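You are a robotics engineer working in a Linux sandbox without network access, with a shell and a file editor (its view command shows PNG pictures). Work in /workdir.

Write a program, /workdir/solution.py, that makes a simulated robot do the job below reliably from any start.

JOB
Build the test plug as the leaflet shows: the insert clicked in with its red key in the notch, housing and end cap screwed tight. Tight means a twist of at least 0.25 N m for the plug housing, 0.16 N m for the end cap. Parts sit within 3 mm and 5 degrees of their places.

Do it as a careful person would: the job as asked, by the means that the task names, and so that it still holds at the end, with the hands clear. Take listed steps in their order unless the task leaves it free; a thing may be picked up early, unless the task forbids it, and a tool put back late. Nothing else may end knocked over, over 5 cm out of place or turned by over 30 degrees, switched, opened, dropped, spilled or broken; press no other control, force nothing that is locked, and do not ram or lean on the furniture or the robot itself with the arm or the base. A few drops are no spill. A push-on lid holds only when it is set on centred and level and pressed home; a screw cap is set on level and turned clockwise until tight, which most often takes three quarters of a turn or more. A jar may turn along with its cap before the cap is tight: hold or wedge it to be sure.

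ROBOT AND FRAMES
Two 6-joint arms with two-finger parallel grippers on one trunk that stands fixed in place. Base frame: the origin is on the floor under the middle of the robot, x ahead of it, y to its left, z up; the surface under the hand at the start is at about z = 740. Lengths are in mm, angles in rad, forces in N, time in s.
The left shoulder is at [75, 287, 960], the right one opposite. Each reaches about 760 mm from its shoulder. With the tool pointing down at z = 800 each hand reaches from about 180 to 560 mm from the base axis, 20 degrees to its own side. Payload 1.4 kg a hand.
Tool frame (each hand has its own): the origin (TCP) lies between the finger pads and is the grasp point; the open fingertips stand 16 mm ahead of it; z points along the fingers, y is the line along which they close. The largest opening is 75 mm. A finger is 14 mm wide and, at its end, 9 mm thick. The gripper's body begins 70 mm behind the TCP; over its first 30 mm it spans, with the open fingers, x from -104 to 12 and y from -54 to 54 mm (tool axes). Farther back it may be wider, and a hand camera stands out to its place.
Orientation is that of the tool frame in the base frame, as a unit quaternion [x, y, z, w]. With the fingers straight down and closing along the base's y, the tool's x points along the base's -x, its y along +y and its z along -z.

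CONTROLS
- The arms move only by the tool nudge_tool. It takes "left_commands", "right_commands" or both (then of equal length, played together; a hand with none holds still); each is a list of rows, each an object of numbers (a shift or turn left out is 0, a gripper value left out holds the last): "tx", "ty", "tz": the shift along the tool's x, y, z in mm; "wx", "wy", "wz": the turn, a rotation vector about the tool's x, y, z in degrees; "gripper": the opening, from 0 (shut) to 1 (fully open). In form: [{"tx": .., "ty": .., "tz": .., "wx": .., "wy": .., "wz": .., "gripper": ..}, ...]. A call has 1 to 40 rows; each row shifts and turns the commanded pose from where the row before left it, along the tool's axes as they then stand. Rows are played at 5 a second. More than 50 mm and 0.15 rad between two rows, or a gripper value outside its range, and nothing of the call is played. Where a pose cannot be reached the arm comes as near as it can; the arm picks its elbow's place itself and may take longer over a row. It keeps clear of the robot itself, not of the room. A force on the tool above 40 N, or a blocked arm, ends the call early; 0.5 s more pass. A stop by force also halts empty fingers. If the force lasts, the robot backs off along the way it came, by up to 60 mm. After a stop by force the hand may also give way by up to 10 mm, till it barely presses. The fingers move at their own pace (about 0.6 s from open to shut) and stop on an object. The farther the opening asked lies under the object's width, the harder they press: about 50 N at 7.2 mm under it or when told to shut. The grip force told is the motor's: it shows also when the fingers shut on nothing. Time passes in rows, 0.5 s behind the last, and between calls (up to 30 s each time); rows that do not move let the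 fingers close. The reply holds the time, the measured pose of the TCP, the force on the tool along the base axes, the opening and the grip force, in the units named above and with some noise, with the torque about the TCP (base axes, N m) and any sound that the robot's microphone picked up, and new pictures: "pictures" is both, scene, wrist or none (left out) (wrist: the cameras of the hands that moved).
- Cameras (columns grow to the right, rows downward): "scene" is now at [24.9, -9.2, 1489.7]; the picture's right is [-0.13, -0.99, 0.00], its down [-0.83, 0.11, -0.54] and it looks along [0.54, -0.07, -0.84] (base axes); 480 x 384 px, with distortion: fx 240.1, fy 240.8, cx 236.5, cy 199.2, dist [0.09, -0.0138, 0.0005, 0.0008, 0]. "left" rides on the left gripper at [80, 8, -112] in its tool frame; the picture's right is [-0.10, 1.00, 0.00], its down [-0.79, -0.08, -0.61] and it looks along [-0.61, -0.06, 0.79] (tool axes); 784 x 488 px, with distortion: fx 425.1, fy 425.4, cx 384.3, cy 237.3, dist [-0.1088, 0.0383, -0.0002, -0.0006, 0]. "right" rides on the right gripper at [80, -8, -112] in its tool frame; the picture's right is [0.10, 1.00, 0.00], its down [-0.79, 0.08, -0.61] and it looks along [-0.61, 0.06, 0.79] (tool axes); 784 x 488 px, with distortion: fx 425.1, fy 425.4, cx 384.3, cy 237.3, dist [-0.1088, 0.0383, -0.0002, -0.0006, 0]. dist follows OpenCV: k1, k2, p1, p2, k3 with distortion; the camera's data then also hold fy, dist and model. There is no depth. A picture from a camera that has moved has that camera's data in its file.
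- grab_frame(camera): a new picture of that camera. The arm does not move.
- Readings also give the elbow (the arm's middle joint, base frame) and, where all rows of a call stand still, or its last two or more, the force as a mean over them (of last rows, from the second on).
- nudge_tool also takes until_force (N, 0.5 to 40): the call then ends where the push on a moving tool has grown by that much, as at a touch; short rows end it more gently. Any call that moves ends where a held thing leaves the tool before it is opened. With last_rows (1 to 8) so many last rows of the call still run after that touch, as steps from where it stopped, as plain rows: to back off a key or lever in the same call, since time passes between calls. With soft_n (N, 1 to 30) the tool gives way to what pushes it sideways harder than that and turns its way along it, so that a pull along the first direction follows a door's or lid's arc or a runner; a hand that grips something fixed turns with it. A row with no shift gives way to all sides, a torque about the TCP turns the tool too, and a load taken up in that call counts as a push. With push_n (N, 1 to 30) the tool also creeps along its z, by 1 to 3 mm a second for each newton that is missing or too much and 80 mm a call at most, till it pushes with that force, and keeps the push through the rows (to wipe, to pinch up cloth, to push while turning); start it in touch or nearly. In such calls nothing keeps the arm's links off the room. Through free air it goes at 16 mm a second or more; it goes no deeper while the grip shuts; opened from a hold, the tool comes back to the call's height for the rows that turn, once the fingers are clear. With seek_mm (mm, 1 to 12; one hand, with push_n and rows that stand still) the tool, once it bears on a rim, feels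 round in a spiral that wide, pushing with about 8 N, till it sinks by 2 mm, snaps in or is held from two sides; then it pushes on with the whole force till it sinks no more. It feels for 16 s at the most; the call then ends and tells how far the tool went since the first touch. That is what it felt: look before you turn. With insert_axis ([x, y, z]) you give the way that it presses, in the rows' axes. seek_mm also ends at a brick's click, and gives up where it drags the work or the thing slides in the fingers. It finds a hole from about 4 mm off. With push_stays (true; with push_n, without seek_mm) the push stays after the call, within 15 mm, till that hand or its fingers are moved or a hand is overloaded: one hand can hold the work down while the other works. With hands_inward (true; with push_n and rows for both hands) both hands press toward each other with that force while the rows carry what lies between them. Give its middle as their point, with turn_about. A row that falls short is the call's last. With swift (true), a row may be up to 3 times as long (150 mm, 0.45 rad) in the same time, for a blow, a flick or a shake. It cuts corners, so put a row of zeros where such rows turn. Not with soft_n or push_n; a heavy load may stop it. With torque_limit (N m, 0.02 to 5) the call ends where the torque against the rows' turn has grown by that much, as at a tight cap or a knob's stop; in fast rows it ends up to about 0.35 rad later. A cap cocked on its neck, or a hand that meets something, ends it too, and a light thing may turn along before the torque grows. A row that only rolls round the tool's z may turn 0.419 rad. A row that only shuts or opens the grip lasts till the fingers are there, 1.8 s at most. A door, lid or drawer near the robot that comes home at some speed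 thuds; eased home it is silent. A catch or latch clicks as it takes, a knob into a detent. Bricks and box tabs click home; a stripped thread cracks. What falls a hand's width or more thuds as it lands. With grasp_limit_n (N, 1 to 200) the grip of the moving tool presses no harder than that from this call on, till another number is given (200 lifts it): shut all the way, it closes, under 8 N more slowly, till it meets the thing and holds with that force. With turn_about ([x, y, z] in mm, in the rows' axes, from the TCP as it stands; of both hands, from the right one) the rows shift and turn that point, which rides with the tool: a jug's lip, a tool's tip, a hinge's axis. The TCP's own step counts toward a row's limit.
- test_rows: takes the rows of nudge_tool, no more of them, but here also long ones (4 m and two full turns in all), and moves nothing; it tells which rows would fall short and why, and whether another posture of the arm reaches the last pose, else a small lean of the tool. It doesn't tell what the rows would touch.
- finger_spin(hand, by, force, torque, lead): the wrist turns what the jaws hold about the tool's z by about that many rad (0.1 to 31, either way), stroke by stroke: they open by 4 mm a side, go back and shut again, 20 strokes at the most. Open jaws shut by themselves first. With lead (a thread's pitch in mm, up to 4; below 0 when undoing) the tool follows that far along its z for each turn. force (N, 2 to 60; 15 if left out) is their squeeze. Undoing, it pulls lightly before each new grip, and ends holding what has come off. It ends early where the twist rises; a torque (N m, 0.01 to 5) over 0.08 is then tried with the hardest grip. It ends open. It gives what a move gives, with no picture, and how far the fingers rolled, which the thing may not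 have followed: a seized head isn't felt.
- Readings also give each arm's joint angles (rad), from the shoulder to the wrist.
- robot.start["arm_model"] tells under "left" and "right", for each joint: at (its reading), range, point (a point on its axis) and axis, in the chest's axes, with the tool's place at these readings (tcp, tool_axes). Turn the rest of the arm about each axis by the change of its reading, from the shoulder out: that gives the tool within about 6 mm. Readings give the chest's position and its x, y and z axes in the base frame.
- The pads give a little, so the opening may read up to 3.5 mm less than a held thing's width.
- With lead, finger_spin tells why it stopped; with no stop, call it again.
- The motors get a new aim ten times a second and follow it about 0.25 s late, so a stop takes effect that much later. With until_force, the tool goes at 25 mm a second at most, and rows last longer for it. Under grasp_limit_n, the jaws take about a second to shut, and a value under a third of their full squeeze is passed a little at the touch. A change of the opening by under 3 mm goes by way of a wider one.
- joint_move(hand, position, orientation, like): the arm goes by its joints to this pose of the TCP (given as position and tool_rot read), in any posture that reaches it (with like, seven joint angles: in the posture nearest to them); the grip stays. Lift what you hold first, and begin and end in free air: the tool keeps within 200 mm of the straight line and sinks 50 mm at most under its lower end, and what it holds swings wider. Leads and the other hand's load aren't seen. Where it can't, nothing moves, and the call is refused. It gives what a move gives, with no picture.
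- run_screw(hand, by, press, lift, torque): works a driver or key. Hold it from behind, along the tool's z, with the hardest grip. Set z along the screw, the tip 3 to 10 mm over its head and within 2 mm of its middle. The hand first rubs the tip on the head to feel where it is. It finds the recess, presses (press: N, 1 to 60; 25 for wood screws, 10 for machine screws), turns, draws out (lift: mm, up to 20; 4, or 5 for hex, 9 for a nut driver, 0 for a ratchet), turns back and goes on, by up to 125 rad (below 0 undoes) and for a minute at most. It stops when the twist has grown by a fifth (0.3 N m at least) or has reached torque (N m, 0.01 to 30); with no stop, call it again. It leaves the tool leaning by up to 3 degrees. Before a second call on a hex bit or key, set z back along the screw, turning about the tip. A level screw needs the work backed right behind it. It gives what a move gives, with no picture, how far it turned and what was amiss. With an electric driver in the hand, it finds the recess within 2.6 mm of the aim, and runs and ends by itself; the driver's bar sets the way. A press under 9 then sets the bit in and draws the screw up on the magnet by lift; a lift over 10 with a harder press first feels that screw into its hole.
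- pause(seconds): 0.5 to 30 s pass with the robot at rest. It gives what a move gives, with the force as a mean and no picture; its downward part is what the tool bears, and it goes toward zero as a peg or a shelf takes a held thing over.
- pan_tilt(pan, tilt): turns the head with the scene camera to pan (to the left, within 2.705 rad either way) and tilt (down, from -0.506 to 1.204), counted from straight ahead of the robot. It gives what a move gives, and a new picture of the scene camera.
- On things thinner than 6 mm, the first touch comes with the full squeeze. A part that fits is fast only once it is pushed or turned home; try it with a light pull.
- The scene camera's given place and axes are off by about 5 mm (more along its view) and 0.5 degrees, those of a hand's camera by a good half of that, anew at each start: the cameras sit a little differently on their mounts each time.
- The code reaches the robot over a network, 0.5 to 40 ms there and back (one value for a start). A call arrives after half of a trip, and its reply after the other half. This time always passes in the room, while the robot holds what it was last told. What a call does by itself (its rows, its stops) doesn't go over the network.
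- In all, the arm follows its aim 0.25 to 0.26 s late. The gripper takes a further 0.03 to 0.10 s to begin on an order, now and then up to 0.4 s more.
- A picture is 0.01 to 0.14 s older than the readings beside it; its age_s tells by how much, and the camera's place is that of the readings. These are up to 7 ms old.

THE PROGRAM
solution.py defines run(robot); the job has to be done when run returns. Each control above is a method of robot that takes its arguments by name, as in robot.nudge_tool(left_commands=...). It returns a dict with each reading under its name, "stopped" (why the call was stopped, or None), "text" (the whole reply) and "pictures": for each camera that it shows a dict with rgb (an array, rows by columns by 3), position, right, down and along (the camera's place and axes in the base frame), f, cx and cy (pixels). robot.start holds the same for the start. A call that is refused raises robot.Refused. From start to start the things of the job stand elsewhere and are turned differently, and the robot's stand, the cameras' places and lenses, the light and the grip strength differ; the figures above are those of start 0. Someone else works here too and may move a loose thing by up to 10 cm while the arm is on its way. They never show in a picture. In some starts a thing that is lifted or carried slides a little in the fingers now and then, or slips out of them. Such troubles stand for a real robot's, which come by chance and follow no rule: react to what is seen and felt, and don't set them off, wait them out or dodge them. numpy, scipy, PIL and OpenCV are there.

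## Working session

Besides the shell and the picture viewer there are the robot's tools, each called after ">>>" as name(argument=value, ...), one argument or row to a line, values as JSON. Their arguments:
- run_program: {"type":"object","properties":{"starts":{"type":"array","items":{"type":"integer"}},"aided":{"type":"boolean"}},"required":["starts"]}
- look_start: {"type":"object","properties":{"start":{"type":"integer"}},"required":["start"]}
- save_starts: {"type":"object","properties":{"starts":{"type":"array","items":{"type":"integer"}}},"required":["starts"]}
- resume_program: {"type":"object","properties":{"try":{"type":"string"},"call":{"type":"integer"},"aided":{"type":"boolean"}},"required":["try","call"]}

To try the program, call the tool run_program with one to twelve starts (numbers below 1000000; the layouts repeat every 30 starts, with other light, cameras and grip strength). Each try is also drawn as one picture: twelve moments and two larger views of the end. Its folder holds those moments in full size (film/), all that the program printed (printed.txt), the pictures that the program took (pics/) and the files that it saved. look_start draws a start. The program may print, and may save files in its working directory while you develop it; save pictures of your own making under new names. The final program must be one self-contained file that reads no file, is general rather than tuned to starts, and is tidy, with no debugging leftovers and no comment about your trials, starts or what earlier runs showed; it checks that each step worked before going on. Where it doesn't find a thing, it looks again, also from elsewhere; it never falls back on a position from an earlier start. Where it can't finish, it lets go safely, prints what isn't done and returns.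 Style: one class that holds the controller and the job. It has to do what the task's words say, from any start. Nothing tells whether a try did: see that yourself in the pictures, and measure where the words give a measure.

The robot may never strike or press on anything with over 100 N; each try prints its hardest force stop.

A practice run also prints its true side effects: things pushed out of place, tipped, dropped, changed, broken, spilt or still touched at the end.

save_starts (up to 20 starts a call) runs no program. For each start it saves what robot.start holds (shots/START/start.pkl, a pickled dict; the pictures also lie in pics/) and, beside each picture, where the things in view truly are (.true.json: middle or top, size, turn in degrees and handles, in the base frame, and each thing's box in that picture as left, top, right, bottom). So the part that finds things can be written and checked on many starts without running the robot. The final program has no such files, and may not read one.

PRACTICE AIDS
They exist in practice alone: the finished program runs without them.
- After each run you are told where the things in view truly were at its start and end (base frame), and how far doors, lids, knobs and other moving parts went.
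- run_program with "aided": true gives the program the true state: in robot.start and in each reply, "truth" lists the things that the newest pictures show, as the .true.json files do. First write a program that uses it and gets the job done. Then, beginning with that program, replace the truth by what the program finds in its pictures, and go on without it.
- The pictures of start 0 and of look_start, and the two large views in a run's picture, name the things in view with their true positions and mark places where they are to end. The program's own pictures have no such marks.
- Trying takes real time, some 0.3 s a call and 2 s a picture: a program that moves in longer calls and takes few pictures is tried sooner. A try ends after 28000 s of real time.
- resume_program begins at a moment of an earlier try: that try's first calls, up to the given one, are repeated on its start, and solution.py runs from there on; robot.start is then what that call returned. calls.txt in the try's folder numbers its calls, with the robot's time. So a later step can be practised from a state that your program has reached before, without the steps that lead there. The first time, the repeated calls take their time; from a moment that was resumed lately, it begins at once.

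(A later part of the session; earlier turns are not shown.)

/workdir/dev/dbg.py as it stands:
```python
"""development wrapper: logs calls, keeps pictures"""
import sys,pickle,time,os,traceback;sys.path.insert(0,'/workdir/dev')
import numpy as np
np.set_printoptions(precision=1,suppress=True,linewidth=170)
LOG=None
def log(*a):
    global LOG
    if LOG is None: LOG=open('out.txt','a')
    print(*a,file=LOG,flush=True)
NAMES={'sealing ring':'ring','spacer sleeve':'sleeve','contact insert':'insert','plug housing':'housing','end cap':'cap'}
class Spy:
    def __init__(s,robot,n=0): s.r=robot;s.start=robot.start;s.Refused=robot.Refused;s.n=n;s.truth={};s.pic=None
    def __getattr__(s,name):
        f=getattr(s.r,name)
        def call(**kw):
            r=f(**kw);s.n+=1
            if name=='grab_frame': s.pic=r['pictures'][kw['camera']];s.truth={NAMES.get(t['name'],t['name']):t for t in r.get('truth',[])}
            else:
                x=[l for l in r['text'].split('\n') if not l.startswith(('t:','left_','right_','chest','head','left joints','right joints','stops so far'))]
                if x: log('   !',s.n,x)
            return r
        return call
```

```bash
cd /workdir; sed -n 520,1011p dev/ctl.py
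```

```text
                    if any(alike(name, pose, other) for other in found) or is_plain(pose, span) and not found:
                        self.note(name, pose)
                        return True
                    place, found = middle_of(name, pose), found + [pose]
                    break
        self.shunned.setdefault(name, []).append(spot)
        if self.known.get(name) is self.loose.pop(name):
            del self.known[name]
        elif name in self.known:
            self.loose[name] = self.known[name]
        return False

    def search(self, name):
        """Looks over the bench from nearby, for a part that the head camera does not show."""
        for place in apply(self.bench.board, grid_of((190, 20), (0, 170, -170, 340, -340), [0])):
            self.loose[name] = frame(place)
            if self.examine(name):
                return True
        return False

    def locate(self, name):
        """Finds a part. The two grey parts are told apart first, since the tall one must not be overlooked."""
        for _ in range(4):
            self.note_spots(self.look_from_head())
            if all([self.examine(other) for other in TWINS if other != name and self.loose.get(other) is not self.known.get(other)]):
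                if name not in self.loose:
                    break
                if self.examine(name):
                    return
        if not (name in self.loose and self.examine(name) or self.setbacks > 1 and self.search(name)):
            self.shunned.pop(name, None)
            self.astray = name
            raise RuntimeError(f"the {name} was not found")

    # Fetching

    def mating_cost(self, name):
        """For each hand and grasp, the cost of setting the part on with it."""
        part = PARTS[name]
        cost = self.strain(self.bench.fixture @ frame(part.rest * UP) @ grasps(name), width_of(name) + 14,
                           self.obstacles("plug"), part.gate + 12 - part.rest)
        cost += np.where((TILTS > -0.3) & (TILTS < 0.55), 6 * np.abs(TILTS), np.inf)
        if name == "insert":
            return cost + 2 * share(np.cos(AZIMUTHS), -0.7, 0.3)[:, None]
        return np.broadcast_to(cost.min(axis=1, keepdims=True), cost.shape)

    def free_spots(self, name):
        """Clear places on the bench round the fixture, the nearest first and well apart."""
        fixture, steps = self.bench.fixture[:3, 3], np.arange(-240, 241, 15.0)
        places = grid_of(steps, steps, [0]) + (*fixture[:2], TABLE)
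        gap = clearance(np.float32(places + 3 * UP), self.obstacles(name) + self.ground()[1:])
        places = places[(gap > 30 + SIZES[name][0]) & (apply(inverse(self.bench.brink), places)[:, 0] < -60)]
        spots = []
        for place in places[np.argsort(np.linalg.norm(places - fixture, axis=1))]:
            if all(np.linalg.norm(place - other) > 70 for other in spots):
                spots.append(place)
        return spots[:10]

    def plan(self, name, aside):
        """The hand, the grasp and, if the part is to go aside or needs another grasp, where to put it down. Or None."""
        pose, opening, obstacles = self.known[name], width_of(name) + 16, self.obstacles(name)
        poses = pose @ grasps(name)
        take = self.strain(poses, opening, obstacles, 15) + self.blindness(poses, middle_of(name, pose), name)
        take += 8 * np.abs(poses[..., 2, 1]) + 4 * (1 + poses[..., 2, 2])
        take += 25 * self.on_rails(name) * (poses[..., :3, 1] @ self.bench.board[:3, 0]) ** 2
        mate = self.mating_cost(name)
        best = cheapest(take + mate)
        plans = [(np.inf if aside else (take + mate)[best], best, None)]
        if plans[0][0] > 9 and np.isfinite(take).any():
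            plans += self.detours(name, take, mate)
        cost, (hand, azimuth, tilt), put = min(plans, key=lambda plan: plan[0])
        self.trace("plan", None, (name, cost, HANDS[hand], np.degrees(AZIMUTHS[azimuth]), np.degrees(TILTS[tilt]), put))
        return (HANDS[hand], poses[azimuth, tilt], put) if np.isfinite(cost) else None

    def detours(self, name, take, mate):
        """Plans that stand the part on a free spot or, failing that, lay it there so that it can be stood up next."""
        opening, obstacles, plans = width_of(name) + 16, self.obstacles(name), []
        holds, most = grasps(name), 9 if name == "ring" else 2
        for spot in self.free_spots(name):
            poses = frame(spot) @ holds
            stand = self.strain(poses, opening, obstacles, 15)
            for turn in range(len(AZIMUTHS)):
                then = 7 + (np.roll(stand, -turn, axis=1) + mate).min()
                for slop in range(-most, most + 1):
                    cost = take + np.roll(stand, (-turn, -slop), axis=(1, 2)) + 1.5 * abs(slop) + then
                    best = cheapest(cost)
                    plans.append((cost[best], best, poses[(best[1] + turn) % len(AZIMUTHS), (best[2] + slop) % len(TILTS)]))
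        if np.isfinite([plan[0] for plan in plans]).any() or name == "ring":
            return plans
        for spot in self.free_spots(name)[:6]:
            for lying in resting_poses(name)[2][::3]:
                poses = frame(spot) @ lying @ holds[::len(AZIMUTHS) // 2]
                lie = self.strain(poses, opening, obstacles, 15)
                then = 20 + lie[..., np.abs(TILTS) < 0.95].min()
                for side in (0, 1):
                    for slop in range(-2, 3):
                        cost = take + np.roll(lie[:, side, None], -slop, axis=2) + 1.5 * abs(slop) + then
                        best = cheapest(cost)
                        plans.append((cost[best], best, poses[side, (best[2] + slop) % len(TILTS)]))
        return plans

    def pick(self, hand, name, goal):
        """Takes a part with the tool at about this pose, making sure on the way that it is still there."""
        pose = self.known[name].copy()
        self.travel_to(hand, raised(goal, 12) @ frame((0, 0, -35)), width_of(name) + 16)
        for span, back, least in ((18, 22, PARTS[name].score - 0.1), (5, 0, 0.35), (4, 0, 0.3)):
            view = self.look(hand)
            result = self.refit(view, name, pose, span, 0.5 * span + 1, 3, 0.04)
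            self.trace("pick " + name, view, {name: result})
            if result.merit < least:
                raise RuntimeError(f"the {name} is no longer where it was seen")
            move = frame(apply(result.pose, PARTS[name].grip * UP) - apply(pose, PARTS[name].grip * UP))
            pose, goal = move @ pose, move @ goal
            if span > 4:
                self.glide(hand, goal @ frame((0, 0, -back)))
        self.settle(hand, goal)
        self.shut(hand, name)
        held = inverse(self.tool(hand)) @ pose
        self.held = SimpleNamespace(name=name, pose=frame((0, -apply(held, PARTS[name].grip * UP)[1], 0)) @ held, score=1.0, tries=0)
        self.astray = None if self.astray == name else self.astray
        for notes in (self.loose, self.known, self.shunned):
            notes.pop(name, None)
        self.lift(hand, 25, 8)

    def release(self, hand):
        name, self.held = self.held.name, None
        self.grip(hand, width_of(name) + 14)

    def lowered(self, poses, floor=TABLE):
        """Tool poses moved up or down till the held part, or else a fingertip, is just on the floor."""
        points = np.vstack([hull_of(self.held.name, self.held.pose), fingertips(self.held.name) + UP])
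        return raised(poses, floor - apply(poses, points)[..., 2].min(axis=-1))

    def put_down(self, hand, goal):
        """Sets the held part down on the bench, with the tool turned as at this pose and over it."""
        name = self.held.name
        self.travel_to(hand, raised(goal, 25))
        self.sight_held(hand, self.look(hand))
        goal = self.lowered(goal, TABLE - 1.5)
        self.glide(hand, goal, 5)
        self.settle(hand, goal, 2.5, 2)
        self.loose[name] = self.tool(hand) @ self.held.pose
        self.release(hand)
        self.lift(hand, 35)

    def take(self, name, aside=False):
        """Picks a part up, and puts it down elsewhere if that is the plan. Returns whether a hand could get at it."""
        plan = self.plan(name, aside)
        if plan and not self.arms[plan[0]].acquainted:
            self.engage(plan[0])
            plan = self.plan(name, aside)
        if plan:
            hand, goal, put = plan
            self.engage(hand)
            self.pick(hand, name, goal)
            if put is not None:
                self.put_down(hand, put)
        return bool(plan)

    def make_room(self, name, within):
        """Sets aside the nearest other part within a distance of this one. Returns whether it did."""
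        gaps = {other: np.linalg.norm(middle_of(other, pose) - middle_of(name, self.known[name])) for other, pose in self.loose.items()}
        return any(other != name and gaps[other] < within and self.examine(other) and self.take(other, aside=True)
                   for other in sorted(gaps, key=gaps.get))

    def fetch(self, name):
        """Gets a part into a hand that can set it on."""
        if self.astray != name:
            self.locate(name)
        if self.setbacks > 2:
            self.make_room(name, 70)
        for _ in range(5):
            if not (self.take(name) or self.make_room(name, 150)):
                raise RuntimeError(f"neither hand can get at the {name}")
            if self.held:
                return
            if not self.examine(name):
                self.locate(name)
        raise RuntimeError(f"the {name} could not be brought to the fixture")

    # Building

    def sight_held(self, hand, view):
        """Fits the held part in a picture, and hides it there. A poorer fit than before starts a wider search."""
        held, tool = self.held, self.tool(hand)
        result = self.refit(view, held.name, tool @ held.pose, 2, 1.5, 1.5, 0.03)
        if result.merit < held.score - 0.12:
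            wide = self.refit(view, held.name, tool @ held.pose, 10, 5, 6, 0.15)
            result = wide if wide.merit > result.merit + 0.04 else result
        self.trace("held", view, {held.name: result})
        if result.merit > 0.4:
            held.pose, held.score = inverse(tool) @ result.pose, result.merit
        hide(view, hull_of(held.name, inverse(view.pose) @ tool @ held.pose), 3)

    def measure(self, hand):
        """The held part's pose in the fixture's frame, from a new picture."""
        view = self.look(hand)
        self.sight_held(hand, view)
        if not self.sight_fixture(hand, view):
            raise RuntimeError("the fixture does not show in the hand's picture")
        pose = inverse(self.bench.fixture) @ self.tool(hand) @ self.held.pose
        self.trace("measure", None, pose)
        return pose

    def line_up(self, hand, goal, pose, senses):
        """Brings the held part from one pose in the fixture's frame to another. Returns the pose reached, and senses."""
        name = self.held.name
        for gain in (1, 1, 0.7, 0.6, 0.6, 0.6, 0.6):
            move = self.bench.fixture @ partway(pose, goal, gain) @ inverse(self.bench.fixture @ pose)
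            senses = self.swoop(hand, move @ self.tool(hand), senses)
            pose = self.measure(hand)
            gap = gap_between(pose, goal)
            if gain < 1 and np.linalg.norm(gap[:3]) > 6:
                raise RuntimeError(f"the {name} could not be lined up")
            if (np.hypot(*gap[:2]) < PARTS[name].play and abs(gap[2]) < 3 and np.hypot(*gap[3:5]) < 0.03
                    and (name != "insert" or abs(gap[5]) < 0.025)):
                break
        return pose, senses

    def set_on(self, hand):
        """Lowers the held part into its place. Where it catches, it is lifted and lined up anew, a little aside."""
        name, part = self.held.name, PARTS[self.held.name]
        self.held.tries += 1
        spins = frame(rotvec=np.outer([0] if name == "insert" else AZIMUTHS, UP))
        poses = self.bench.fixture @ frame(part.rest * UP) @ spins @ inverse(self.held.pose)
        cost = self.strain(poses, width_of(name) + 14, self.obstacles("plug"), part.gate + 15 - part.rest)[HANDS.index(hand)]
        if np.isinf(cost.min()):
            raise RuntimeError(f"the {name} does not sit right in the fingers")
        best = np.argmin(cost + 0.3 * sum(np.minimum(np.roll(cost, step), 2) for step in (-1, 1, 2, 3)))
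        self.travel_to(hand, raised(poses[best], part.gate + 12 - part.rest))
        pose, senses, drift = self.measure(hand), None, np.zeros(3)
        if apply(inverse(self.held.pose), fingertips(name))[:, 2].min() < part.tips:
            self.held.tries += 1
            raise RuntimeError(f"the fingers reach too far down the {name}")
        ahead = unit(apply(inverse(self.bench.fixture) @ poses[best], (-1000, 0, 0)) * (1, 1, 0))
        for along, aside in ((0, 0), (0, 0), (1, 0), (-1, 0), (0, 0.8), (0, -0.8), (2, 0), (-2, 0)):
            place = part.gate * UP + 1.2 * part.play * (along * ahead + aside * np.cross(UP, ahead)) - drift
            start, senses = self.line_up(hand, frame(place) @ spins[best], pose, senses)
            stroke = start[2, 3] - part.rest + BEYOND
            self.lift(hand, -stroke, 2.5)
            pose = self.measure(hand)
            if pose[2, 3] > part.past and np.hypot(*pose[:2, 3]) < 2 * part.play:
                stroke += 8
                self.lift(hand, -8, 2.5)
                pose = self.measure(hand)
            if pose[2, 3] < part.past:
                return
            drift += 0.6 * (np.clip(pose[:3, 3] - start[:3, 3], -2 * part.play, 2 * part.play) * (1, 1, 0) - drift)
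            self.lift(hand, stroke + 15, 5)
            pose = raised(start, 15)
        raise RuntimeError(f"the {name} would not go on")

    def find_notch(self, hand):
        """Presses the insert lightly, twisting it to and fro while its key rests on the rim. Returns the stroke."""
        pressed = 0.0
        for twist in np.radians([0, 4, -8, 12, -16, 20, -24, 28, -32, 36]):
            if twist:
                self.swing(hand, twist, pace=2)
            self.lift(hand, -7 * (pressed < 10), 3)
            pressed += 7 * (pressed < 10)
            if self.clicked or self.measure(hand)[2, 3] < 54:
                return pressed
        raise RuntimeError("the insert's key did not find the notch")

    def click_in(self, hand):
        """Presses the insert home and lets go. A side load can keep its catch from holding; a new grip removes that."""
        pressed = self.find_notch(hand)
        self.held, self.astray = None, "insert"
        for _ in range(4):
            while not self.clicked and pressed < 40:
                self.lift(hand, -5, 3)
                pressed += 5
            home = self.tool(hand)
            self.lift(hand, max(pressed - 9, 0))
            self.grip(hand, width_of("insert") + 14)
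            if self.clicked:
                self.astray = None
                return
            self.settle(hand, raised(home, 1), 1.0)
            self.shut(hand, "insert")
            pressed = 0.0
        raise RuntimeError("the insert did not click in")

    def swing(self, hand, angle, sink=0.0, pace=40.0, **options):
        """Turns the tool about the plug's axis, sinking by so much a turn. Returns the angle that it was sent."""
        arm, fixture = self.arms[hand], self.bench.fixture
        angles = np.linspace(0, angle, 2 + int(abs(angle) / 0.1))[1:, None]
        poses = fixture @ frame(angles * sink / (2 * np.pi) * UP, angles * UP) @ inverse(fixture) @ self.tool(hand)
        joints = self.joints(hand)
        roll = np.sign(chain(arm, joints[None])[2][0, 5, 5]) * np.eye(6)[5]
        path, reached = solve(arm, poses @ inverse(arm.slack), joints + angles * roll, 0.03)
        count = np.cumprod(reached).sum()
        if count:
            self.follow(hand, path[:count], pace, pace / 2.5, **options)
        return angles[count - 1, 0] if count else 0.0

    def choose_stroke(self, name):
        """The hand, the first grasp and the angle of the longest clockwise stroke round a screwed part."""
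        holds = raised(grasps(name)[:, :7], 1)
        poses = self.bench.fixture @ frame(self.built[name] * UP) @ holds
        cost, first = (self.strain(poses, width_of(name) + 16, self.obstacles("plug"), lift) for lift in (5, HOVER + 3))
        steps = np.cumprod([np.roll(cost < 4 + min(self.setbacks, 3), step, axis=1) for step in range(16)], axis=0).sum(axis=0)
        merit = np.where((steps > 2) & np.isfinite(first), steps - 10 * TILTS[:7], -np.inf)
        merit[HANDS.index(self.hand)] += 1.5
        best = cheapest(-merit)
        self.trace("stroke", None, (HANDS[best[0]], best, steps[best]))
        if np.isinf(merit[best]):
            raise RuntimeError(f"neither hand can turn the {name}")
        return HANDS[best[0]], holds[best[1:]], (steps[best] - 1) * AZIMUTHS[1]

    def turn(self, hand, name, stroke):
        """Turns the gripped part clockwise by a stroke at most. Returns the angle, and whether the part is tight."""
        start, torque = self.tool(hand), PARTS[name].torque

        def turned():
            return (0.5 - turn_of(upright(self.tool(hand) @ inverse(start)))[2]) % (2 * np.pi) - 0.5

        while stroke - turned() > 0.12:
            if not self.swing(hand, turned() - stroke, PITCH, torque_limit=0.25) or not self.reading["stopped"]:
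                break
            for _ in range(8):
                if not self.swing(hand, -0.045, rest=3):
                    return turned(), False
                self.trace("torque", None, (np.degrees(turned()), self.reading[hand + "_moment"]))
                if self.reading[hand + "_moment"][2] > torque:
                    return turned(), True
        return turned(), False

    def screw(self, name):
        """Screws a part down, stroke by stroke, till it is tight."""
        hand, hold, stroke = self.choose_stroke(name)
        self.engage(hand)
        opening = width_of(name) + 16
        self.travel_to(hand, self.bench.fixture @ frame((self.built[name] + HOVER) * UP) @ hold, opening)
        self.sight_fixture(hand, self.look(hand))
        total = 0.0
        while total < 7 * 2 * np.pi:
            goal = self.bench.fixture @ frame(self.built[name] * UP) @ hold
            self.glide(hand, goal)
            self.settle(hand, goal, 2.5, 3)
            self.shut(hand, name)
            angle, tight = self.turn(hand, name, stroke)
            self.trace("turned", None, (np.degrees(angle), np.degrees(total + angle), self.reading[hand + "_moment"]))
            self.grip(hand, opening)
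            if tight:
                self.built[name] = SEATS[name]
                return
            total += max(angle, 0.3)
            self.built[name] = max(SEATS[name], self.built[name] - angle * PITCH / (2 * np.pi))
            self.swing(hand, angle)
        self.give_up(name)
        raise RuntimeError(f"the {name} did not come tight")

    def give_up(self, name):
        """Takes back that a part is in place, so that it is looked for and dealt with anew."""
        self.built.pop(name, None)
        self.astray, self.todo = name, [other for other in PARTS if other == name or other in self.todo]

    def view_plug(self, used):
        return self.view_place(apply(self.bench.fixture, 55 * UP), 250, used)

    def align(self, view, name):
        """Sets a picture's camera right by the fixture, leaving out where a part may be on the plug. Returns whether it did."""
        rest, seat = SimpleNamespace(**{**vars(view), "hidden": view.hidden.copy()}), frame((SEATS[name] + 3) * UP)
        hide(rest, hull_of(name, inverse(view.pose) @ self.bench.fixture @ seat), 8)
        shown = self.sight_fixture(self.hand, rest, without=name)
        view.pose = rest.pose
        return shown

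    def shows_seated(self, name, view):
        """Whether a hand's picture shows a part on the plug at its height."""
        if not (view and self.align(view, name)):
            return False
        result = self.refit(view, name, self.bench.fixture @ frame(self.built[name] * UP), 3, 1, 3, 0.04)
        self.trace("inspect", view, {name: result})
        self.trace("measure", None, inverse(self.bench.fixture) @ result.pose)
        return result.merit > PARTS[name].score - 0.06 and sits(inverse(self.bench.fixture) @ result.pose, self.built[name])

    def survey(self, name):
        """Looks for a part on and round the fixture from three sides. Returns its pose in the fixture's frame, or None."""
        views, used = [], []
        while len(views) < 3 and len(used) < 5 and (view := self.view_plug(used)):
            used.append(self.tool(self.hand))
            if self.align(view, name):
                views.append(view)
        if not views:
            raise RuntimeError("the fixture does not show in the hand's pictures")
        result = find_fallen(views, name, self.bench.fixture, self.built_but(name))
        self.trace("survey", None, (name, views, result))
        return inverse(self.bench.fixture) @ result.pose if result.merit > min(PARTS[name].score + 0.04, 0.57) else None

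    def inspect(self, name, felt):
        """Withdraws from the fixture and makes sure that the part sits where it should. What was felt counts unless it is seen to be wrong."""
        self.lift(self.hand, max(SIZES[name][1] - PARTS[name].grip, 0) + 25)
        if not (self.shows_seated(name, self.look(self.hand)) or self.shows_seated(name, self.view_plug([self.tool(self.hand)]))):
            pose = self.survey(name) if felt else None
            if not (felt and (pose is None or sits(pose, self.built[name]))):
                self.give_up(name)
                raise RuntimeError(f"the {name} does not sit where it should")

    def retrieve(self, name):
        """Finds a part that may have fallen or caught on the fixture. It is left there if it sits right."""
        for notes in (self.loose, self.known):
            notes.pop(name, None)
        pose, part = self.survey(name), PARTS[name]
        height = None if pose is None else np.clip(pose[2, 3], SEATS[name], part.rest if part.torque else SEATS[name])
        if pose is None:
            self.astray = None
        elif sits(pose, height) and pose[2, 3] < part.past and (name != "insert" or self.clicked):
            self.built[name], self.astray = height, None
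        else:
            self.loose[name] = self.known[name] = self.bench.fixture @ pose
        beside = pose is None or np.hypot(*middle_of(name, pose)[:2]) > 30
        if name == "housing" and beside and not self.shows_seated("sleeve", self.look(self.hand)):
            self.give_up("sleeve")
            raise RuntimeError("the sleeve is no longer in place")

    def place(self, name):
        """Sets the held part on, clicks it in if it is the insert, and lets go."""
        self.set_on(self.hand)
        if name == "insert":
            self.click_in(self.hand)
        else:
            self.lift(self.hand, 2)
            self.release(self.hand)
        self.built[name] = PARTS[name].rest if PARTS[name].torque else SEATS[name]
        self.inspect(name, name == "insert")

    def install(self):
        """Builds the next part in."""
        name = self.todo[0]
        if self.astray == name:
            self.retrieve(name)
        if name not in self.built:
            if not self.held:
                self.fetch(name)
            self.place(name)
        if PARTS[name].torque:
            self.screw(name)
            self.inspect(name, True)
        self.todo.remove(name)

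    def put_away(self):
        hand, name = self.hand, self.held.name
        poses = frame(self.free_spots(name))[:, None] @ frame(rotvec=np.outer(AZIMUTHS, UP))
        standing, level = poses @ inverse(self.held.pose), poses @ pointing(0, 0) @ frame(-self.held.pose[:3, 3])
        for poses in (self.lowered(standing), self.lowered(level)):
            cost = self.strain(poses, width_of(name) + 16, self.obstacles(), 25)[HANDS.index(hand)]
            if np.isfinite(cost.min()):
                return self.put_down(hand, poses[cheapest(cost)])
        raise RuntimeError(f"there is no place to put the {name} down")

    def recover(self):
        """Gets back to free air. A held part is put down, unless it has failed to go on only once."""
        hand = self.hand
        if not self.held:
            self.grip(hand, np.clip(self.opening(hand) + 12, 45, WIDE))
        self.lift(hand, np.clip(TABLE + 210 - self.tool(hand)[2, 3], 0, 50), 8)
        if self.held and self.held.tries != 1:
            self.put_away()

    def leave(self):
        """Empties the hand and folds the arm away."""
        if self.held:
            self.put_away()
        self.park(self.hand)

    def attempt(self, step, tries):
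        """Runs a step till it works, recovering in between. Returns the last trouble, or None."""
        for self.setbacks in range(tries):
            try:
                if self.setbacks:
                    self.recover()
                step()
                return None
            except (RuntimeError, ValueError, cv2.error, self.robot.Refused) as error:
                trouble = str(error)
                self.trace("ERROR", None, trouble)
        return trouble

    def build(self):
        trouble = self.attempt(self.find_bench, 2)
        for _ in range(2 * len(PARTS)):
            if self.todo and not trouble:
                trouble = self.attempt(self.install, 8)
        if self.attempt(self.leave, 4) and self.held:
            self.attempt(lambda: self.release(self.hand), 1)
        if self.todo:
            print(f"Not done: {', '.join(self.todo)} ({trouble or 'parts kept coming off'}).")

    def trace(self, *args):
        pass
```

>>> run_program(
  starts=[167,178,182,151,187,193,197,202,209,210,188,189],
  aided=true,
)

```text
start 167: the program ran to its end; ended at 685 s after 253 calls; force stops 0; side effects: none; picture: runs/058_start167/film.png
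truly, at the start (base frame, mm): sealing ring middle [523.0, -170.0, 757.0], turned -135.0 degrees; spacer sleeve middle [605.0, -190.0, 751.0], turned -91.0 degrees; contact insert middle [524.0, -78.0, 765.0], turned -73.0 degrees; plug housing middle [352.0, -134.0, 771.0], turned 84.0 degrees; end cap middle [692.0, -28.0, 750.0], turned -24.0 degrees; peg board middle [523.0, -170.0, 747.0], turned -135.0 degrees
truly, at the end (base frame, mm): sealing ring middle [424.0, -70.0, 804.0], turned 16.0 degrees; spacer sleeve middle [424.0, -71.0, 841.0], turned -105.0 degrees; plug housing middle [424.0, -71.0, 837.0], turned -90.0 degrees; end cap middle [424.0, -71.0, 866.0], turned -1.0 degrees; terminal block middle [322.0, -756.0, 753.0], turned -140.0 degrees; bench bin middle [354.0, -792.0, 782.0], turned -135.0 degrees

start 178: the program ran to its end; ended at 927 s after 298 calls; force stops 0; side effects: none; picture: runs/058_start178/film.png
truly, at the start (base frame, mm): sealing ring middle [612.0, -77.0, 757.0], turned -140.0 degrees; spacer sleeve middle [433.0, -123.0, 751.0], turned -88.0 degrees; contact insert middle [479.0, -71.0, 765.0], turned 163.0 degrees; plug housing middle [354.0, -20.0, 771.0], turned 1.0 degrees; end cap middle [686.0, -42.0, 756.0], turned 29.0 degrees; peg board middle [612.0, -77.0, 747.0], turned -140.0 degrees
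truly, at the end (base frame, mm): sealing ring middle [460.0, 36.0, 804.0], turned -111.0 degrees; plug housing middle [460.0, 35.0, 837.0], turned -42.0 degrees; end cap middle [460.0, 35.0, 866.0], turned -122.0 degrees; terminal block middle [357.0, -650.0, 753.0], turned -140.0 degrees; bench bin middle [389.0, -686.0, 782.0], turned -135.0 degrees; terminal block middle [421.0, -722.0, 753.0], turned -130.0 degrees

start 182: the program ran to its end; ended at 754 s after 283 calls; force stops 0; side effects: none; picture: runs/058_start182/film.png
truly, at the start (base frame, mm): sealing ring middle [523.0, 170.0, 757.0], turned -45.0 degrees; spacer sleeve middle [486.0, 21.0, 751.0], turned -19.0 degrees; contact insert middle [689.0, -73.0, 765.0], turned -172.0 degrees; plug housing middle [412.0, 332.0, 771.0], turned -51.0 degrees; end cap middle [315.0, 101.0, 750.0], turned 65.0 degrees; peg board middle [523.0, 170.0, 747.0], turned -45.0 degrees
truly, at the end (base frame, mm): sealing ring middle [424.0, 70.0, 804.0], turned -178.0 degrees; plug housing middle [424.0, 71.0, 837.0], turned -122.0 degrees; end cap middle [424.0, 71.0, 866.0], turned 79.0 degrees

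start 151: the program ran to its end; ended at 747 s after 264 calls; force stops 0; side effects: none; picture: runs/058_start151/film.png
truly, at the start (base frame, mm): sealing ring middle [422.0, -170.0, 757.0], turned -137.0 degrees; spacer sleeve middle [245.0, -207.0, 751.0], turned -64.0 degrees; contact insert middle [398.0, 104.0, 765.0], turned -14.0 degrees; plug housing middle [493.0, -42.0, 776.0], turned -113.0 degrees; end cap middle [337.0, -300.0, 755.0], turned -128.0 degrees; leaflet middle [500.0, -370.0, 873.0], turned -138.0 degrees; peg board middle [422.0, -170.0, 747.0], turned -137.0 degrees
truly, at the end (base frame, mm): spacer sleeve middle [319.0, -36.0, 841.0], turned -139.0 degrees; plug housing middle [318.0, -35.0, 837.0], turned -142.0 degrees; end cap middle [318.0, -35.0, 866.0], turned 120.0 degrees; terminal block middle [216.0, -721.0, 753.0], turned -140.0 degrees; bench bin middle [247.0, -757.0, 782.0], turned -135.0 degrees; leaflet middle [500.0, -370.0, 873.0], turned -138.0 degrees; terminal block middle [279.0, -793.0, 753.0], turned -130.0 degrees

start 187: the program ran to its end; ended at 758 s after 266 calls; force stops 0; side effects: none; picture: runs/058_start187/film.png
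truly, at the start (base frame, mm): sealing ring middle [523.0, -28.0, 757.0], turned -135.0 degrees; spacer sleeve middle [720.0, 178.0, 751.0], turned 145.0 degrees; contact insert middle [562.0, -95.0, 765.0], turned -128.0 degrees; plug housing middle [397.0, -46.0, 771.0], turned -176.0 degrees; end cap middle [508.0, -142.0, 750.0], turned -37.0 degrees; peg board middle [523.0, -28.0, 747.0], turned -135.0 degrees; leaflet middle [687.0, -172.0, 873.0], turned -139.0 degrees
truly, at the end (base frame, mm): sealing ring middle [424.0, 71.0, 804.0], turned 29.0 degrees; plug housing middle [424.0, 71.0, 837.0], turned -52.0 degrees; end cap middle [424.0, 71.0, 866.0], turned 125.0 degrees; terminal block middle [322.0, -614.0, 753.0], turned -140.0 degrees; bench bin middle [354.0, -650.0, 782.0], turned -135.0 degrees; terminal block middle [386.0, -687.0, 753.0], turned -130.0 degrees

start 193: the program ran to its end; ended at 700 s after 256 calls; force stops 0; side effects: none; picture: runs/058_start193/film.png
truly, at the start (base frame, mm): sealing ring middle [500.0, -178.0, 757.0], turned -135.0 degrees; spacer sleeve middle [450.0, -152.0, 751.0], turned 159.0 degrees; contact insert middle [340.0, -57.0, 765.0], turned -40.0 degrees; plug housing middle [685.0, -8.0, 771.0], turned -138.0 degrees; end cap middle [359.0, -278.0, 754.0], turned -54.0 degrees; leaflet middle [550.0, -402.0, 873.0], turned -140.0 degrees; peg board middle [500.0, -178.0, 747.0], turned -135.0 degrees
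truly, at the end (base frame, mm): sealing ring middle [389.0, -106.0, 804.0], turned -1.0 degrees; spacer sleeve middle [389.0, -106.0, 841.0], turned -66.0 degrees; contact insert middle [388.0, -105.0, 817.0], turned -138.0 degrees; plug housing middle [389.0, -106.0, 837.0], turned -76.0 degrees; end cap middle [389.0, -106.0, 866.0], turned -102.0 degrees; terminal block middle [286.0, -791.0, 753.0], turned -140.0 degrees; leaflet middle [550.0, -402.0, 873.0], turned -140.0 degrees; bench bin middle [318.0, -827.0, 782.0], turned -135.0 degrees

start 197: the program ran to its end; ended at 678 s after 253 calls; force stops 0; side effects: none; picture: runs/058_start197/film.png
truly, at the start (base frame, mm): sealing ring middle [523.0, -170.0, 757.0], turned -135.0 degrees; spacer sleeve middle [605.0, -189.0, 751.0], turned -91.0 degrees; contact insert middle [524.0, -78.0, 765.0], turned -73.0 degrees; plug housing middle [352.0, -134.0, 771.0], turned 84.0 degrees; end cap middle [692.0, -28.0, 750.0], turned -24.0 degrees; peg board middle [523.0, -170.0, 747.0], turned -135.0 degrees; leaflet middle [730.0, -262.0, 873.0], turned -131.0 degrees
truly, at the end (base frame, mm): sealing ring middle [424.0, -71.0, 804.0], turned 6.0 degrees; spacer sleeve middle [425.0, -71.0, 841.0], turned -134.0 degrees; contact insert middle [423.0, -70.0, 817.0], turned -135.0 degrees; plug housing middle [424.0, -71.0, 837.0], turned -134.0 degrees; end cap middle [424.0, -71.0, 866.0], turned 155.0 degrees; terminal block middle [322.0, -756.0, 753.0], turned -140.0 degrees; bench bin middle [354.0, -792.0, 782.0], turned -135.0 degrees

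start 202: the program ran to its end; ended at 864 s after 306 calls; force stops 0; side effects: none; picture: runs/058_start202/film.png
truly, at the start (base frame, mm): sealing ring middle [523.0, 99.0, 757.0], turned -45.0 degrees; spacer sleeve middle [327.0, 149.0, 751.0], turned -69.0 degrees; contact insert middle [513.0, 202.0, 753.0], turned 133.0 degrees; plug housing middle [682.0, -168.0, 771.0], turned 109.0 degrees; end cap middle [480.0, 39.0, 750.0], turned 161.0 degrees; leaflet middle [609.0, 281.0, 873.0], turned -45.0 degrees; peg board middle [523.0, 99.0, 747.0], turned -45.0 degrees
truly, at the end (base frame, mm): sealing ring middle [424.0, 1.0, 804.0], turned -32.0 degrees; plug housing middle [424.0, 0.0, 837.0], turned 97.0 degrees; end cap middle [424.0, 0.0, 866.0], turned -51.0 degrees; insulating tape middle [367.0, 721.0, 749.0], turned -45.0 degrees

start 209: the program ran to its end; ended at 705 s after 258 calls; force stops 0; side effects: none; picture: runs/058_start209/film.png
truly, at the start (base frame, mm): sealing ring middle [523.0, -28.0, 757.0], turned -135.0 degrees; spacer sleeve middle [571.0, 138.0, 751.0], turned 13.0 degrees; contact insert middle [326.0, -2.0, 765.0], turned -85.0 degrees; plug housing middle [674.0, 25.0, 771.0], turned -75.0 degrees; end cap middle [486.0, 126.0, 750.0], turned -28.0 degrees; peg board middle [523.0, -28.0, 747.0], turned -135.0 degrees
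truly, at the end (base frame, mm): sealing ring middle [424.0, 71.0, 804.0], turned -165.0 degrees; plug housing middle [424.0, 71.0, 837.0], turned -114.0 degrees; end cap middle [424.0, 71.0, 866.0], turned 159.0 degrees; terminal block middle [322.0, -614.0, 753.0], turned -140.0 degrees; bench bin middle [354.0, -650.0, 782.0], turned -135.0 degrees; terminal block middle [386.0, -687.0, 753.0], turned -130.0 degrees

start 210: the program ran to its end; ended at 852 s after 306 calls; force stops 0; side effects: none; picture: runs/058_start210/film.png
truly, at the start (base frame, mm): sealing ring middle [604.0, -39.0, 757.0], turned -133.0 degrees; spacer sleeve middle [419.0, -38.0, 751.0], turned 118.0 degrees; contact insert middle [634.0, 113.0, 765.0], turned 165.0 degrees; plug housing middle [380.0, -144.0, 771.0], turned 150.0 degrees; end cap middle [421.0, -227.0, 750.0], turned 65.0 degrees; peg board middle [604.0, -39.0, 747.0], turned -133.0 degrees; leaflet middle [722.0, -181.0, 873.0], turned -129.0 degrees
truly, at the end (base frame, mm): sealing ring middle [495.0, 71.0, 804.0], turned 72.0 degrees; plug housing middle [495.0, 71.0, 837.0], turned -176.0 degrees; end cap middle [495.0, 71.0, 866.0], turned 106.0 degrees; terminal block middle [393.0, -614.0, 753.0], turned -140.0 degrees; bench bin middle [424.0, -650.0, 782.0], turned -135.0 degrees; terminal block middle [456.0, -687.0, 753.0], turned -130.0 degrees

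start 188: the program ran to its end; ended at 826 s after 293 calls; force stops 1, the hardest at 42 N; side effects: none; picture: runs/058_start188/film.png
truly, at the start (base frame, mm): sealing ring middle [428.0, -91.0, 757.0], turned -140.0 degrees; spacer sleeve middle [385.0, -184.0, 755.0], turned 92.0 degrees; contact insert middle [292.0, -123.0, 753.0], turned 39.0 degrees; plug housing middle [432.0, -226.0, 771.0], turned 32.0 degrees; end cap middle [571.0, 161.0, 750.0], turned -166.0 degrees; peg board middle [428.0, -91.0, 747.0], turned -140.0 degrees; leaflet middle [645.0, -236.0, 873.0], turned -133.0 degrees
truly, at the end (base frame, mm): sealing ring middle [424.0, 70.0, 804.0], turned -170.0 degrees; plug housing middle [424.0, 71.0, 837.0], turned -99.0 degrees; end cap middle [424.0, 71.0, 866.0], turned -153.0 degrees; terminal block middle [322.0, -614.0, 753.0], turned -140.0 degrees; bench bin middle [354.0, -650.0, 782.0], turned -135.0 degrees; terminal block middle [386.0, -687.0, 753.0], turned -130.0 degrees

start 189: the program ran to its end; ended at 632 s after 237 calls; force stops 0; side effects: none; picture: runs/058_start189/film.png
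truly, at the start (base frame, mm): sealing ring middle [523.0, -281.0, 757.0], turned -140.0 degrees; spacer sleeve middle [498.0, -334.0, 757.0], turned 106.0 degrees; contact insert middle [364.0, -414.0, 752.0], turned -57.0 degrees; plug housing middle [682.0, -106.0, 771.0], turned -63.0 degrees; end cap middle [449.0, -213.0, 750.0], turned 124.0 degrees; peg board middle [523.0, -281.0, 747.0], turned -140.0 degrees; leaflet middle [641.0, -422.0, 873.0], turned -136.0 degrees
truly, at the end (base frame, mm): plug housing middle [424.0, -141.0, 837.0], turned -102.0 degrees; end cap middle [424.0, -141.0, 866.0], turned -102.0 degrees
```

```bash
cd /workdir; python3 dev/sm.py 058; cat dev/sm.py; cat dev/full.py
```

```text
058_start151 | ring@3 (ex3 at7) | insert@48 (ex1 at5) | sleeve@75 (ex1 at10) | housing@112 
     ! 125 ['stopped in row 9 (right hand): the held thing left the tool; the commanded pose is now the measured (ex1 at0) 
     ERR@125 the housing slipped out of the fingers | housing@127 (ex1 at7) | screw@155 (ex0 at1) | cap@197 (ex3 at6) | screw@225 (ex0 at1) END t 747 real 932
058_start167 | ring@3 (ex3 at5) | insert@43 (ex1 at7) | sleeve@75 (ex1 at6) | housing@101 (ex1 at6) | screw@127 (ex0 at1) | cap@170 PUT (ex2 at5) | screw@214 (ex0 at1) END t 685 real 881
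058_start178 | ring@3 (ex3 at6) | insert@45 (ex3 at7) | sleeve@77 (ex9 at10) | housing@124 (ex1 at6) | screw@152 (ex0 at1) | cap@199 PUT (ex2 at6) | screw@247 (ex0 at1) END t 927 real 1224
058_start182 | ring@3 (ex3 at5) | insert@38 PUT (ex2 at7) | sleeve@95 (ex1 at18) | housing@150 (ex1 at7) | screw@178 (ex0 at1) | cap@220 (ex1 at6) | screw@246 (ex0 at1) END t 754 real 921
058_start187 | ring@3 (ex5 at6) | insert@53 (ex1 at7) | sleeve@82 PUT (ex2 at6) | housing@129 (ex1 at6) | screw@159 (ex0 at1) | cap@208 (ex1 at4) | screw@230 (ex0 at1) END t 758 real 937
058_start188 | ring@3 (ex2 at5) | insert@37 PUT 
     ! 56 ['stopped in row 1 (right hand): the force on the tool passed its limit at 42 N (the readings are from (ex4 at0) 
     ERR@56 the right arm was stopped: stopped in row 1 (right hand): the force on the tool passed its | insert@58 PUT PUT (ex3 at11) | sleeve@119 (ex1 at5) | housing@143 (ex1 at10) | screw@179 (ex0 at1) | cap@222 (ex1 at5) | screw@247 
     ! 279 ["left hand out of reach, approached as far as the arm can: row 1 (row 1: the arm can't take that pos 
     ERR@279 the left arm fell short | cap@281 | screw@281 (ex0 at1) END t 826 real 1042
058_start189 | ring@3 (ex3 at5) | insert@36 PUT (ex3 at6) | sleeve@81 (ex1 at6) | housing@107 (ex1 at5) | screw@134 (ex0 at1) | cap@177 (ex1 at6) | screw@204 (ex0 at1) END t 632 real 825
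058_start193 | ring@3 (ex3 at7) | insert@41 (ex1 at10) | sleeve@79 (ex1 at4) | housing@102 PUT PUT (ex2 at5) | screw@154 (ex0 at1) | cap@196 (ex1 at6) | screw@222 (ex0 at1) END t 700 real 879
058_start197 | ring@3 (ex3 at5) | insert@47 (ex1 at6) | sleeve@74 (ex1 at7) | housing@103 (ex1 at6) | screw@129 (ex0 at1) | cap@172 PUT (ex2 at6) | screw@214 (ex0 at1) END t 678 real 853
058_start202 | ring@3 (ex3 at6) | insert@46 PUT PUT (ex5 at8) | sleeve@115 (ex1 at9) | housing@147 PUT (ex2 at7) | screw@191 (ex0 at1) | cap@237 (ex1 at6) | screw@266 (ex0 at1) END t 864 real 1090
058_start209 | ring@3 (ex3 at5) | insert@45 (ex1 at8) | sleeve@76 (ex1 at10) | housing@112 PUT (ex2 at5) | screw@153 (ex0 at1) | cap@196 (ex1 at5) | screw@223 (ex0 at1) END t 706 real 885
058_start210 | ring@3 PUT PUT (ex4 at5) | insert@63 PUT (ex2 at6) | sleeve@107 (ex1 at10) | housing@141 (ex1 at6) | screw@170 (ex0 at1) | cap@220 (ex1 at7) | screw@250 (ex0 at1) END t 852 real 1028
"""sm.py run... : short summary of logs"""
import sys,glob,re
for pat in sys.argv[1:]:
  for d in sorted(glob.glob(f'/workdir/runs/{pat}*')):
    try: L=open(d+'/out.txt').read().split('\n')
    except OSError: continue
    out=[];n=ex=0
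    def flush():
        global n,ex
        if n or ex: out.append('(ex%d at%d)'%(ex,n))
        n=ex=0
    for l in L:
        w=l.split()+['']*4
        if w[0]=='==':
            flush();out.append('| '+(w[1]+'@'+w[3]))
        elif w[1]=='at': n+=1
        elif w[1]=='examine': ex+=1
        elif w[1]=='plan' and 'PUT' in l: out.append('PUT')
        elif w[1]=='ERROR': flush();out.append('\n     ERR@'+w[0]+' '+' '.join(w[2:])[:90].strip())
        elif w[0]=='!' and not re.search('snap|torque grew',l): out.append('\n     !'+l[4:110])
        elif w[0]=='END': flush();out.append(l)
        elif w[0]=='Traceback': out.append('TRACEBACK')
    print(d.split('/')[-1],*out)
from dbg import *
from ctl import *
from shape import draw
np.set_printoptions(precision=1,suppress=True,linewidth=170)
def lean(P): return np.degrees(P[:2,2])
class Dev(PlugBuilder):
    last=None;line_='';seen={}
    def trace(s,tag,view,x,outline=None):
        n=s.robot.n
        if view is not None:
            if view.rgb is not s.last: s.last=view.rgb;s.im=None
            if outline: fits=[(x.pose,outline)];s.line_+=' f%.2f/%.2f'%(x.score,x.share)
            else:
                fits=[(r.pose,outline_of(k)) for k,r in x.items()]
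                if tag=='held': s.line_+=''.join(' h%.2f/%.2f'%(r.score,r.share) for r in x.values())
                else:
                    log(n,tag,s.hand[0],*['%s %.2f/%.2f %s %s'%(k[0],r.score,r.share,r.pose[:3,3],lean(r.pose)) for k,r in x.items()],s.line_);s.line_=''
            for P,ol in fits: s.im=draw(view,P,ol(apply(inverse(P),view.pose[:3,3])),s.im,2)
            if s.im is not None: cv2.imwrite('ov%03d.jpg'%n,s.im[::-1,::-1,::-1],[cv2.IMWRITE_JPEG_QUALITY,80])
        elif tag=='measure':
            log(n,'   at',x[:3,3],lean(x),'spin %.1f'%np.degrees(bearing(x[:3,0])) if s.held and s.held.name=='insert' else '',s.line_,'G',s.held.pose[:3,3] if s.held else '');s.line_=''
        elif tag=='survey':
            name,views,r=x;t=s.robot.truth.get(name) or s.seen.get(name);P=inverse(s.bench.fixture)@r.pose
            log(n,'survey',name,'m %.2f s %.2f/%.2f'%(r.merit,r.score,r.share),'rel',P[:3,3],'mid',middle_of(name,r.pose),'tilt %.0f'%np.degrees(np.arccos(np.clip(P[2,2],-1,1))),'TRUE',t and (t['centre'],t['tilt']),s.line_);s.line_=''
            pickle.dump(dict(name=name,views=[dict(vars(v),rgb=v.rgb.astype(np.float16)) for v in views],fixture=s.bench.fixture,built=s.built_but(name),truth=t,pose=r.pose),open('sv%03d.pkl'%n,'wb'))
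            ims=[]
            for v in views:
                im=draw(v,r.pose,outline_of(name)(eye_of(v,r.pose)),None,1);u=pixels_of(v,apply(s.bench.fixture,50*UP)).astype(int)
                ims.append(np.pad(im,((200,200),(200,200),(0,0)))[u[1]+30:u[1]+370,u[0]+20:u[0]+380][::-1,::-1,::-1])
            cv2.imwrite('sv%03d.jpg'%n,np.hstack(ims))
        elif tag=='plan': log(n,tag,x[0],'%.1f'%x[1],x[2],'az %.0f tilt %.0f'%x[3:5],'' if x[5] is None else ('PUT',x[5][:3,3]))
        else: log(n,tag,*(np.round(a,2).tolist() if isinstance(a,(float,np.floating,list)) else a for a in (x if isinstance(x,tuple) else (x,))))
    def look(s,hand):
        v=super().look(hand);arm=s.arms[hand];s.seen=dict(s.seen,**s.robot.truth)
        with open('meta.pkl','ab') as f: pickle.dump(dict(n=s.robot.n,h=hand,cam=v.pose,mount=arm.mount,w=s.opening(hand),held=s.held and dict(vars(s.held)),fixture=s.bench.fixture,built=dict(s.built),truth=s.robot.truth,known=dict(s.known)),f)
        return v
    def keep(s,tag):
        d={k:v for k,v in vars(s).items() if k not in('robot','last','im','reading')};pickle.dump((s.robot.n,d),open(f'state_{tag}.pkl','wb'))
    def survey(s,name):
        s.seen={};return super().survey(name)
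    def install(s):
        name=s.todo[0]
        log('==',name,'call',s.robot.n,'t %.0f'%s.reading['t'],'setbacks',s.setbacks)
        if not s.setbacks: s.keep(name)
        super().install()
    def screw(s,name):
        s.keep(name+'_screw');log('== screw call',s.robot.n,'t %.0f'%s.reading['t']);super().screw(name)
def run(robot):
    t=time.time();b=Dev(Spy(robot))
    try: b.build()
    except Exception: log(traceback.format_exc());print('CRASH')
    log('END t %.0f real %.0f'%(b.reading['t'],time.time()-t))
def resumed(robot,run_dir,tag):
    n,d=pickle.load(open(f'/workdir/runs/{run_dir}/state_{tag}.pkl','rb'));b=Dev.__new__(Dev);vars(b).update(d);b.robot=Spy(robot,n);b.reading=robot.start;return b
```

```bash
cd /workdir; grep -n "" runs/058_start188/out.txt | sed -n '/== insert call 37/,/== sleeve/p' | cut -c1-210; sed -n 45,60p runs/058_start188/calls.txt | cut -c1-260; echo; tail -22 runs/058_start188/out.txt | cut -c1-230
```

```text
16:== insert call 37 t 93 setbacks 0
17:41 examine r i 0.40/1.00 [ 283.2 -110.7  755.8] [ 38.3 -42.5] 
18:41 examine r i 0.40/1.00 [ 283.2 -110.7  755.8] [ 38.3 -42.5] 
19:43 examine r i 0.66/1.00 [ 312.5 -141.7  750.6] [-35.7  44.8] 
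20:45 examine r i 0.65/1.00 [ 289.6 -114.6  748.8] [ 36.4 -44.2] 
21:45 plan insert 16.4 right az 285 tilt -62 ('PUT', array([298.9,  49.5, 782.8]))
22:47 pick insert r i 0.55/1.00 [ 288.3 -111.6  750.8] [ 35.9 -44.6] 
23:49 pick insert r i 0.58/1.00 [ 288.1 -111.1  750.8] [ 36.1 -44.5] 
24:51 pick insert r i 0.56/1.00 [ 287.7 -110.5  751.1] [ 36.1 -44.5] 
25:   ! 56 ['stopped in row 1 (right hand): the force on the tool passed its limit at 42 N (the readings are from after the stop); the commanded pose is now the measured one']
26:56 ERROR the right arm was stopped: stopped in row 1 (right hand): the force on the tool passed its limit at 42 N (the readings are from after the stop); the commanded pose is now the measured one
27:== insert call 58 t 162 setbacks 1
28:62 examine r i 0.74/1.00 [ 291.4 -152.4  751.5] [-23.5  52.2] 
29:64 examine r i 0.72/1.00 [ 292.2 -151.9  750.1] [-24.7  51.7] 
30:64 plan insert 11.8 left az 135 tilt -43 ('PUT', array([350.1, -23.5, 784. ]))
31:71 plan insert 12.1 left az 135 tilt -48 ('PUT', array([290.3,  69.6, 783.4]))
32:73 pick insert l i 0.79/1.00 [ 288.3 -153.2  758.1] [-25.6  51.3]  f0.82/1.00 f0.82/1.00 f0.77/0.95
33:75 pick insert l i 0.74/1.00 [ 287.8 -152.9  757.9] [-25.5  51.3] 
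34:77 pick insert l i 0.65/1.00 [ 287.6 -152.7  758. ] [-25.5  51.3] 
35:86 examine l i 0.73/1.00 [285.   59.4 740.5] [0.1 0.3]  h0.73/0.58
36:86 plan insert 1.3 left az 105 tilt 0 
37:88 pick insert l i 0.68/1.00 [287.4  61.3 740.2] [0.1 0.2] 
38:90 pick insert l i 0.64/1.00 [287.3  60.9 740. ] [0.1 0.2] 
39:92 pick insert l i 0.59/1.00 [285.9  60.  740.1] [0.1 0.2] 
40:96    at [-1.1  2.2 96.5] [0.3 0.6] spin -12.4  h0.66/0.71 f0.81/0.69 G [ 1.5  0.  42.8]
41:98    at [ 0.7 -2.2 78.6] [ 0.4 -0.6] spin 0.7  h0.62/0.71 f0.86/0.62 G [ 1.  -0.  43.3]
42:100    at [-1.5 -0.8 78.9] [-0.6  0.3] spin -0.4  h0.65/0.71 f0.85/0.68 G [ 1.5 -0.  42.9]
43:102    at [-0.7 -0.4 78.7] [-0.4 -0. ] spin -0.2  h0.65/0.71 f0.83/0.67 G [ 1.4  0.  42.9]
44:104    at [-0.6 -0.4 77.6] [-0.1  0. ] spin -0.2  h0.65/0.71 f0.83/0.65 G [ 1.5 -0.  42.8]
45:106    at [ 1.6  0.3 77.2] [0.9 0.2] spin 0.7  h0.64/0.71 f0.86/0.63 G [ 1.3  0.1 43. ]
46:108    at [ 0.8  0.6 78.7] [ 0.2 -0.2] spin -0.9  h0.65/0.71 f0.86/0.66 G [ 1.5 -0.  42.9]
47:110    at [ 1.1  0.6 77.3] [0.1 0. ] spin -0.3  h0.65/0.70 f0.86/0.64 G [ 1.5  0.  42.8]
48:112    at [ 0.8 -0.1 54.3] [ 0.2 -0.4] spin -1.0  h0.51/0.56 f0.87/0.60 G [ 1.6 -0.3 42.6]
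49:114    at [ 0.4 -0.1 50.5] [ 0.3 -0.3] spin 0.9  h0.54/0.56 f0.87/0.60 G [ 1.6 -0.2 42.8]
50:   ! 115 ['heard: snap']
51:119 inspect l i 0.55/1.00 [422.3  78.3 793.8] [0.1 0.1]  f0.86/0.60
52:119    at [-0.7 -0.4 51. ] [-0.  -0.2]   G 
53:== sleeve call 119 t 341 setbacks 0
45 128.2 s grab_frame
46 144.1 s nudge_tool
47 144.1 s grab_frame
48 147.5 s nudge_tool
49 147.5 s grab_frame
50 150.6 s nudge_tool
51 150.6 s grab_frame
52 152.7 s nudge_tool
53 154.4 s nudge_tool
54 156.2 s nudge_tool
55 157.9 s nudge_tool
56 158.7 s nudge_tool
57 159.8 s nudge_tool
58 162.3 s nudge_tool
59 169.8 s nudge_tool
60 169.8 s grab_frame

258 turned 224.49 449.03 [-0.07, 0.0, 0.11]
263 turned 224.24 673.27 [-0.23, 0.08, 0.07]
268 turned 224.96 898.23 [0.1, 0.29, -0.01]
   ! 273 ['stopped in row 25 (left hand): the torque grew by the amount asked; the commanded pose is now the measured one']
274 torque 177.58 [-0.2, -0.27, 0.2]
275 torque 180.03 [0.23, 0.26, 0.29]
276 torque 182.3 [0.15, 0.12, 0.28]
277 torque 184.11 [0.06, 0.01, 0.38]
278 torque 185.73 [0.25, 0.31, 0.57]
278 turned 185.73 1083.96 [0.25, 0.31, 0.57]
   ! 279 ["left hand out of reach, approached as far as the arm can: row 1 (row 1: the arm can't take that pose from this posture; short by 0.0 mm and 0.07 rad)"]
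279 ERROR the left arm fell short
== cap call 281 t 798 setbacks 1
== screw call 281 t 798
281 stroke left (np.int64(0), np.int64(20), np.int64(0)) 16
   ! 287 ['stopped in row 3 (left hand): the torque grew by the amount asked; the commanded pose is now the measured one']
288 torque 1.37 [0.01, -0.14, 0.27]
289 torque 2.83 [0.12, -0.03, 0.43]
289 turned 2.83 2.83 [0.12, -0.03, 0.43]
292 inspect l c 0.77/1.00 [421.8  78.8 855.6] [0.7 0. ]  f0.70/0.93 f0.68/0.94 f0.79/0.44
292    at [ -0.   -0.3 112.8] [-0.5 -0.5]   G 
END t 826 real 1042
```

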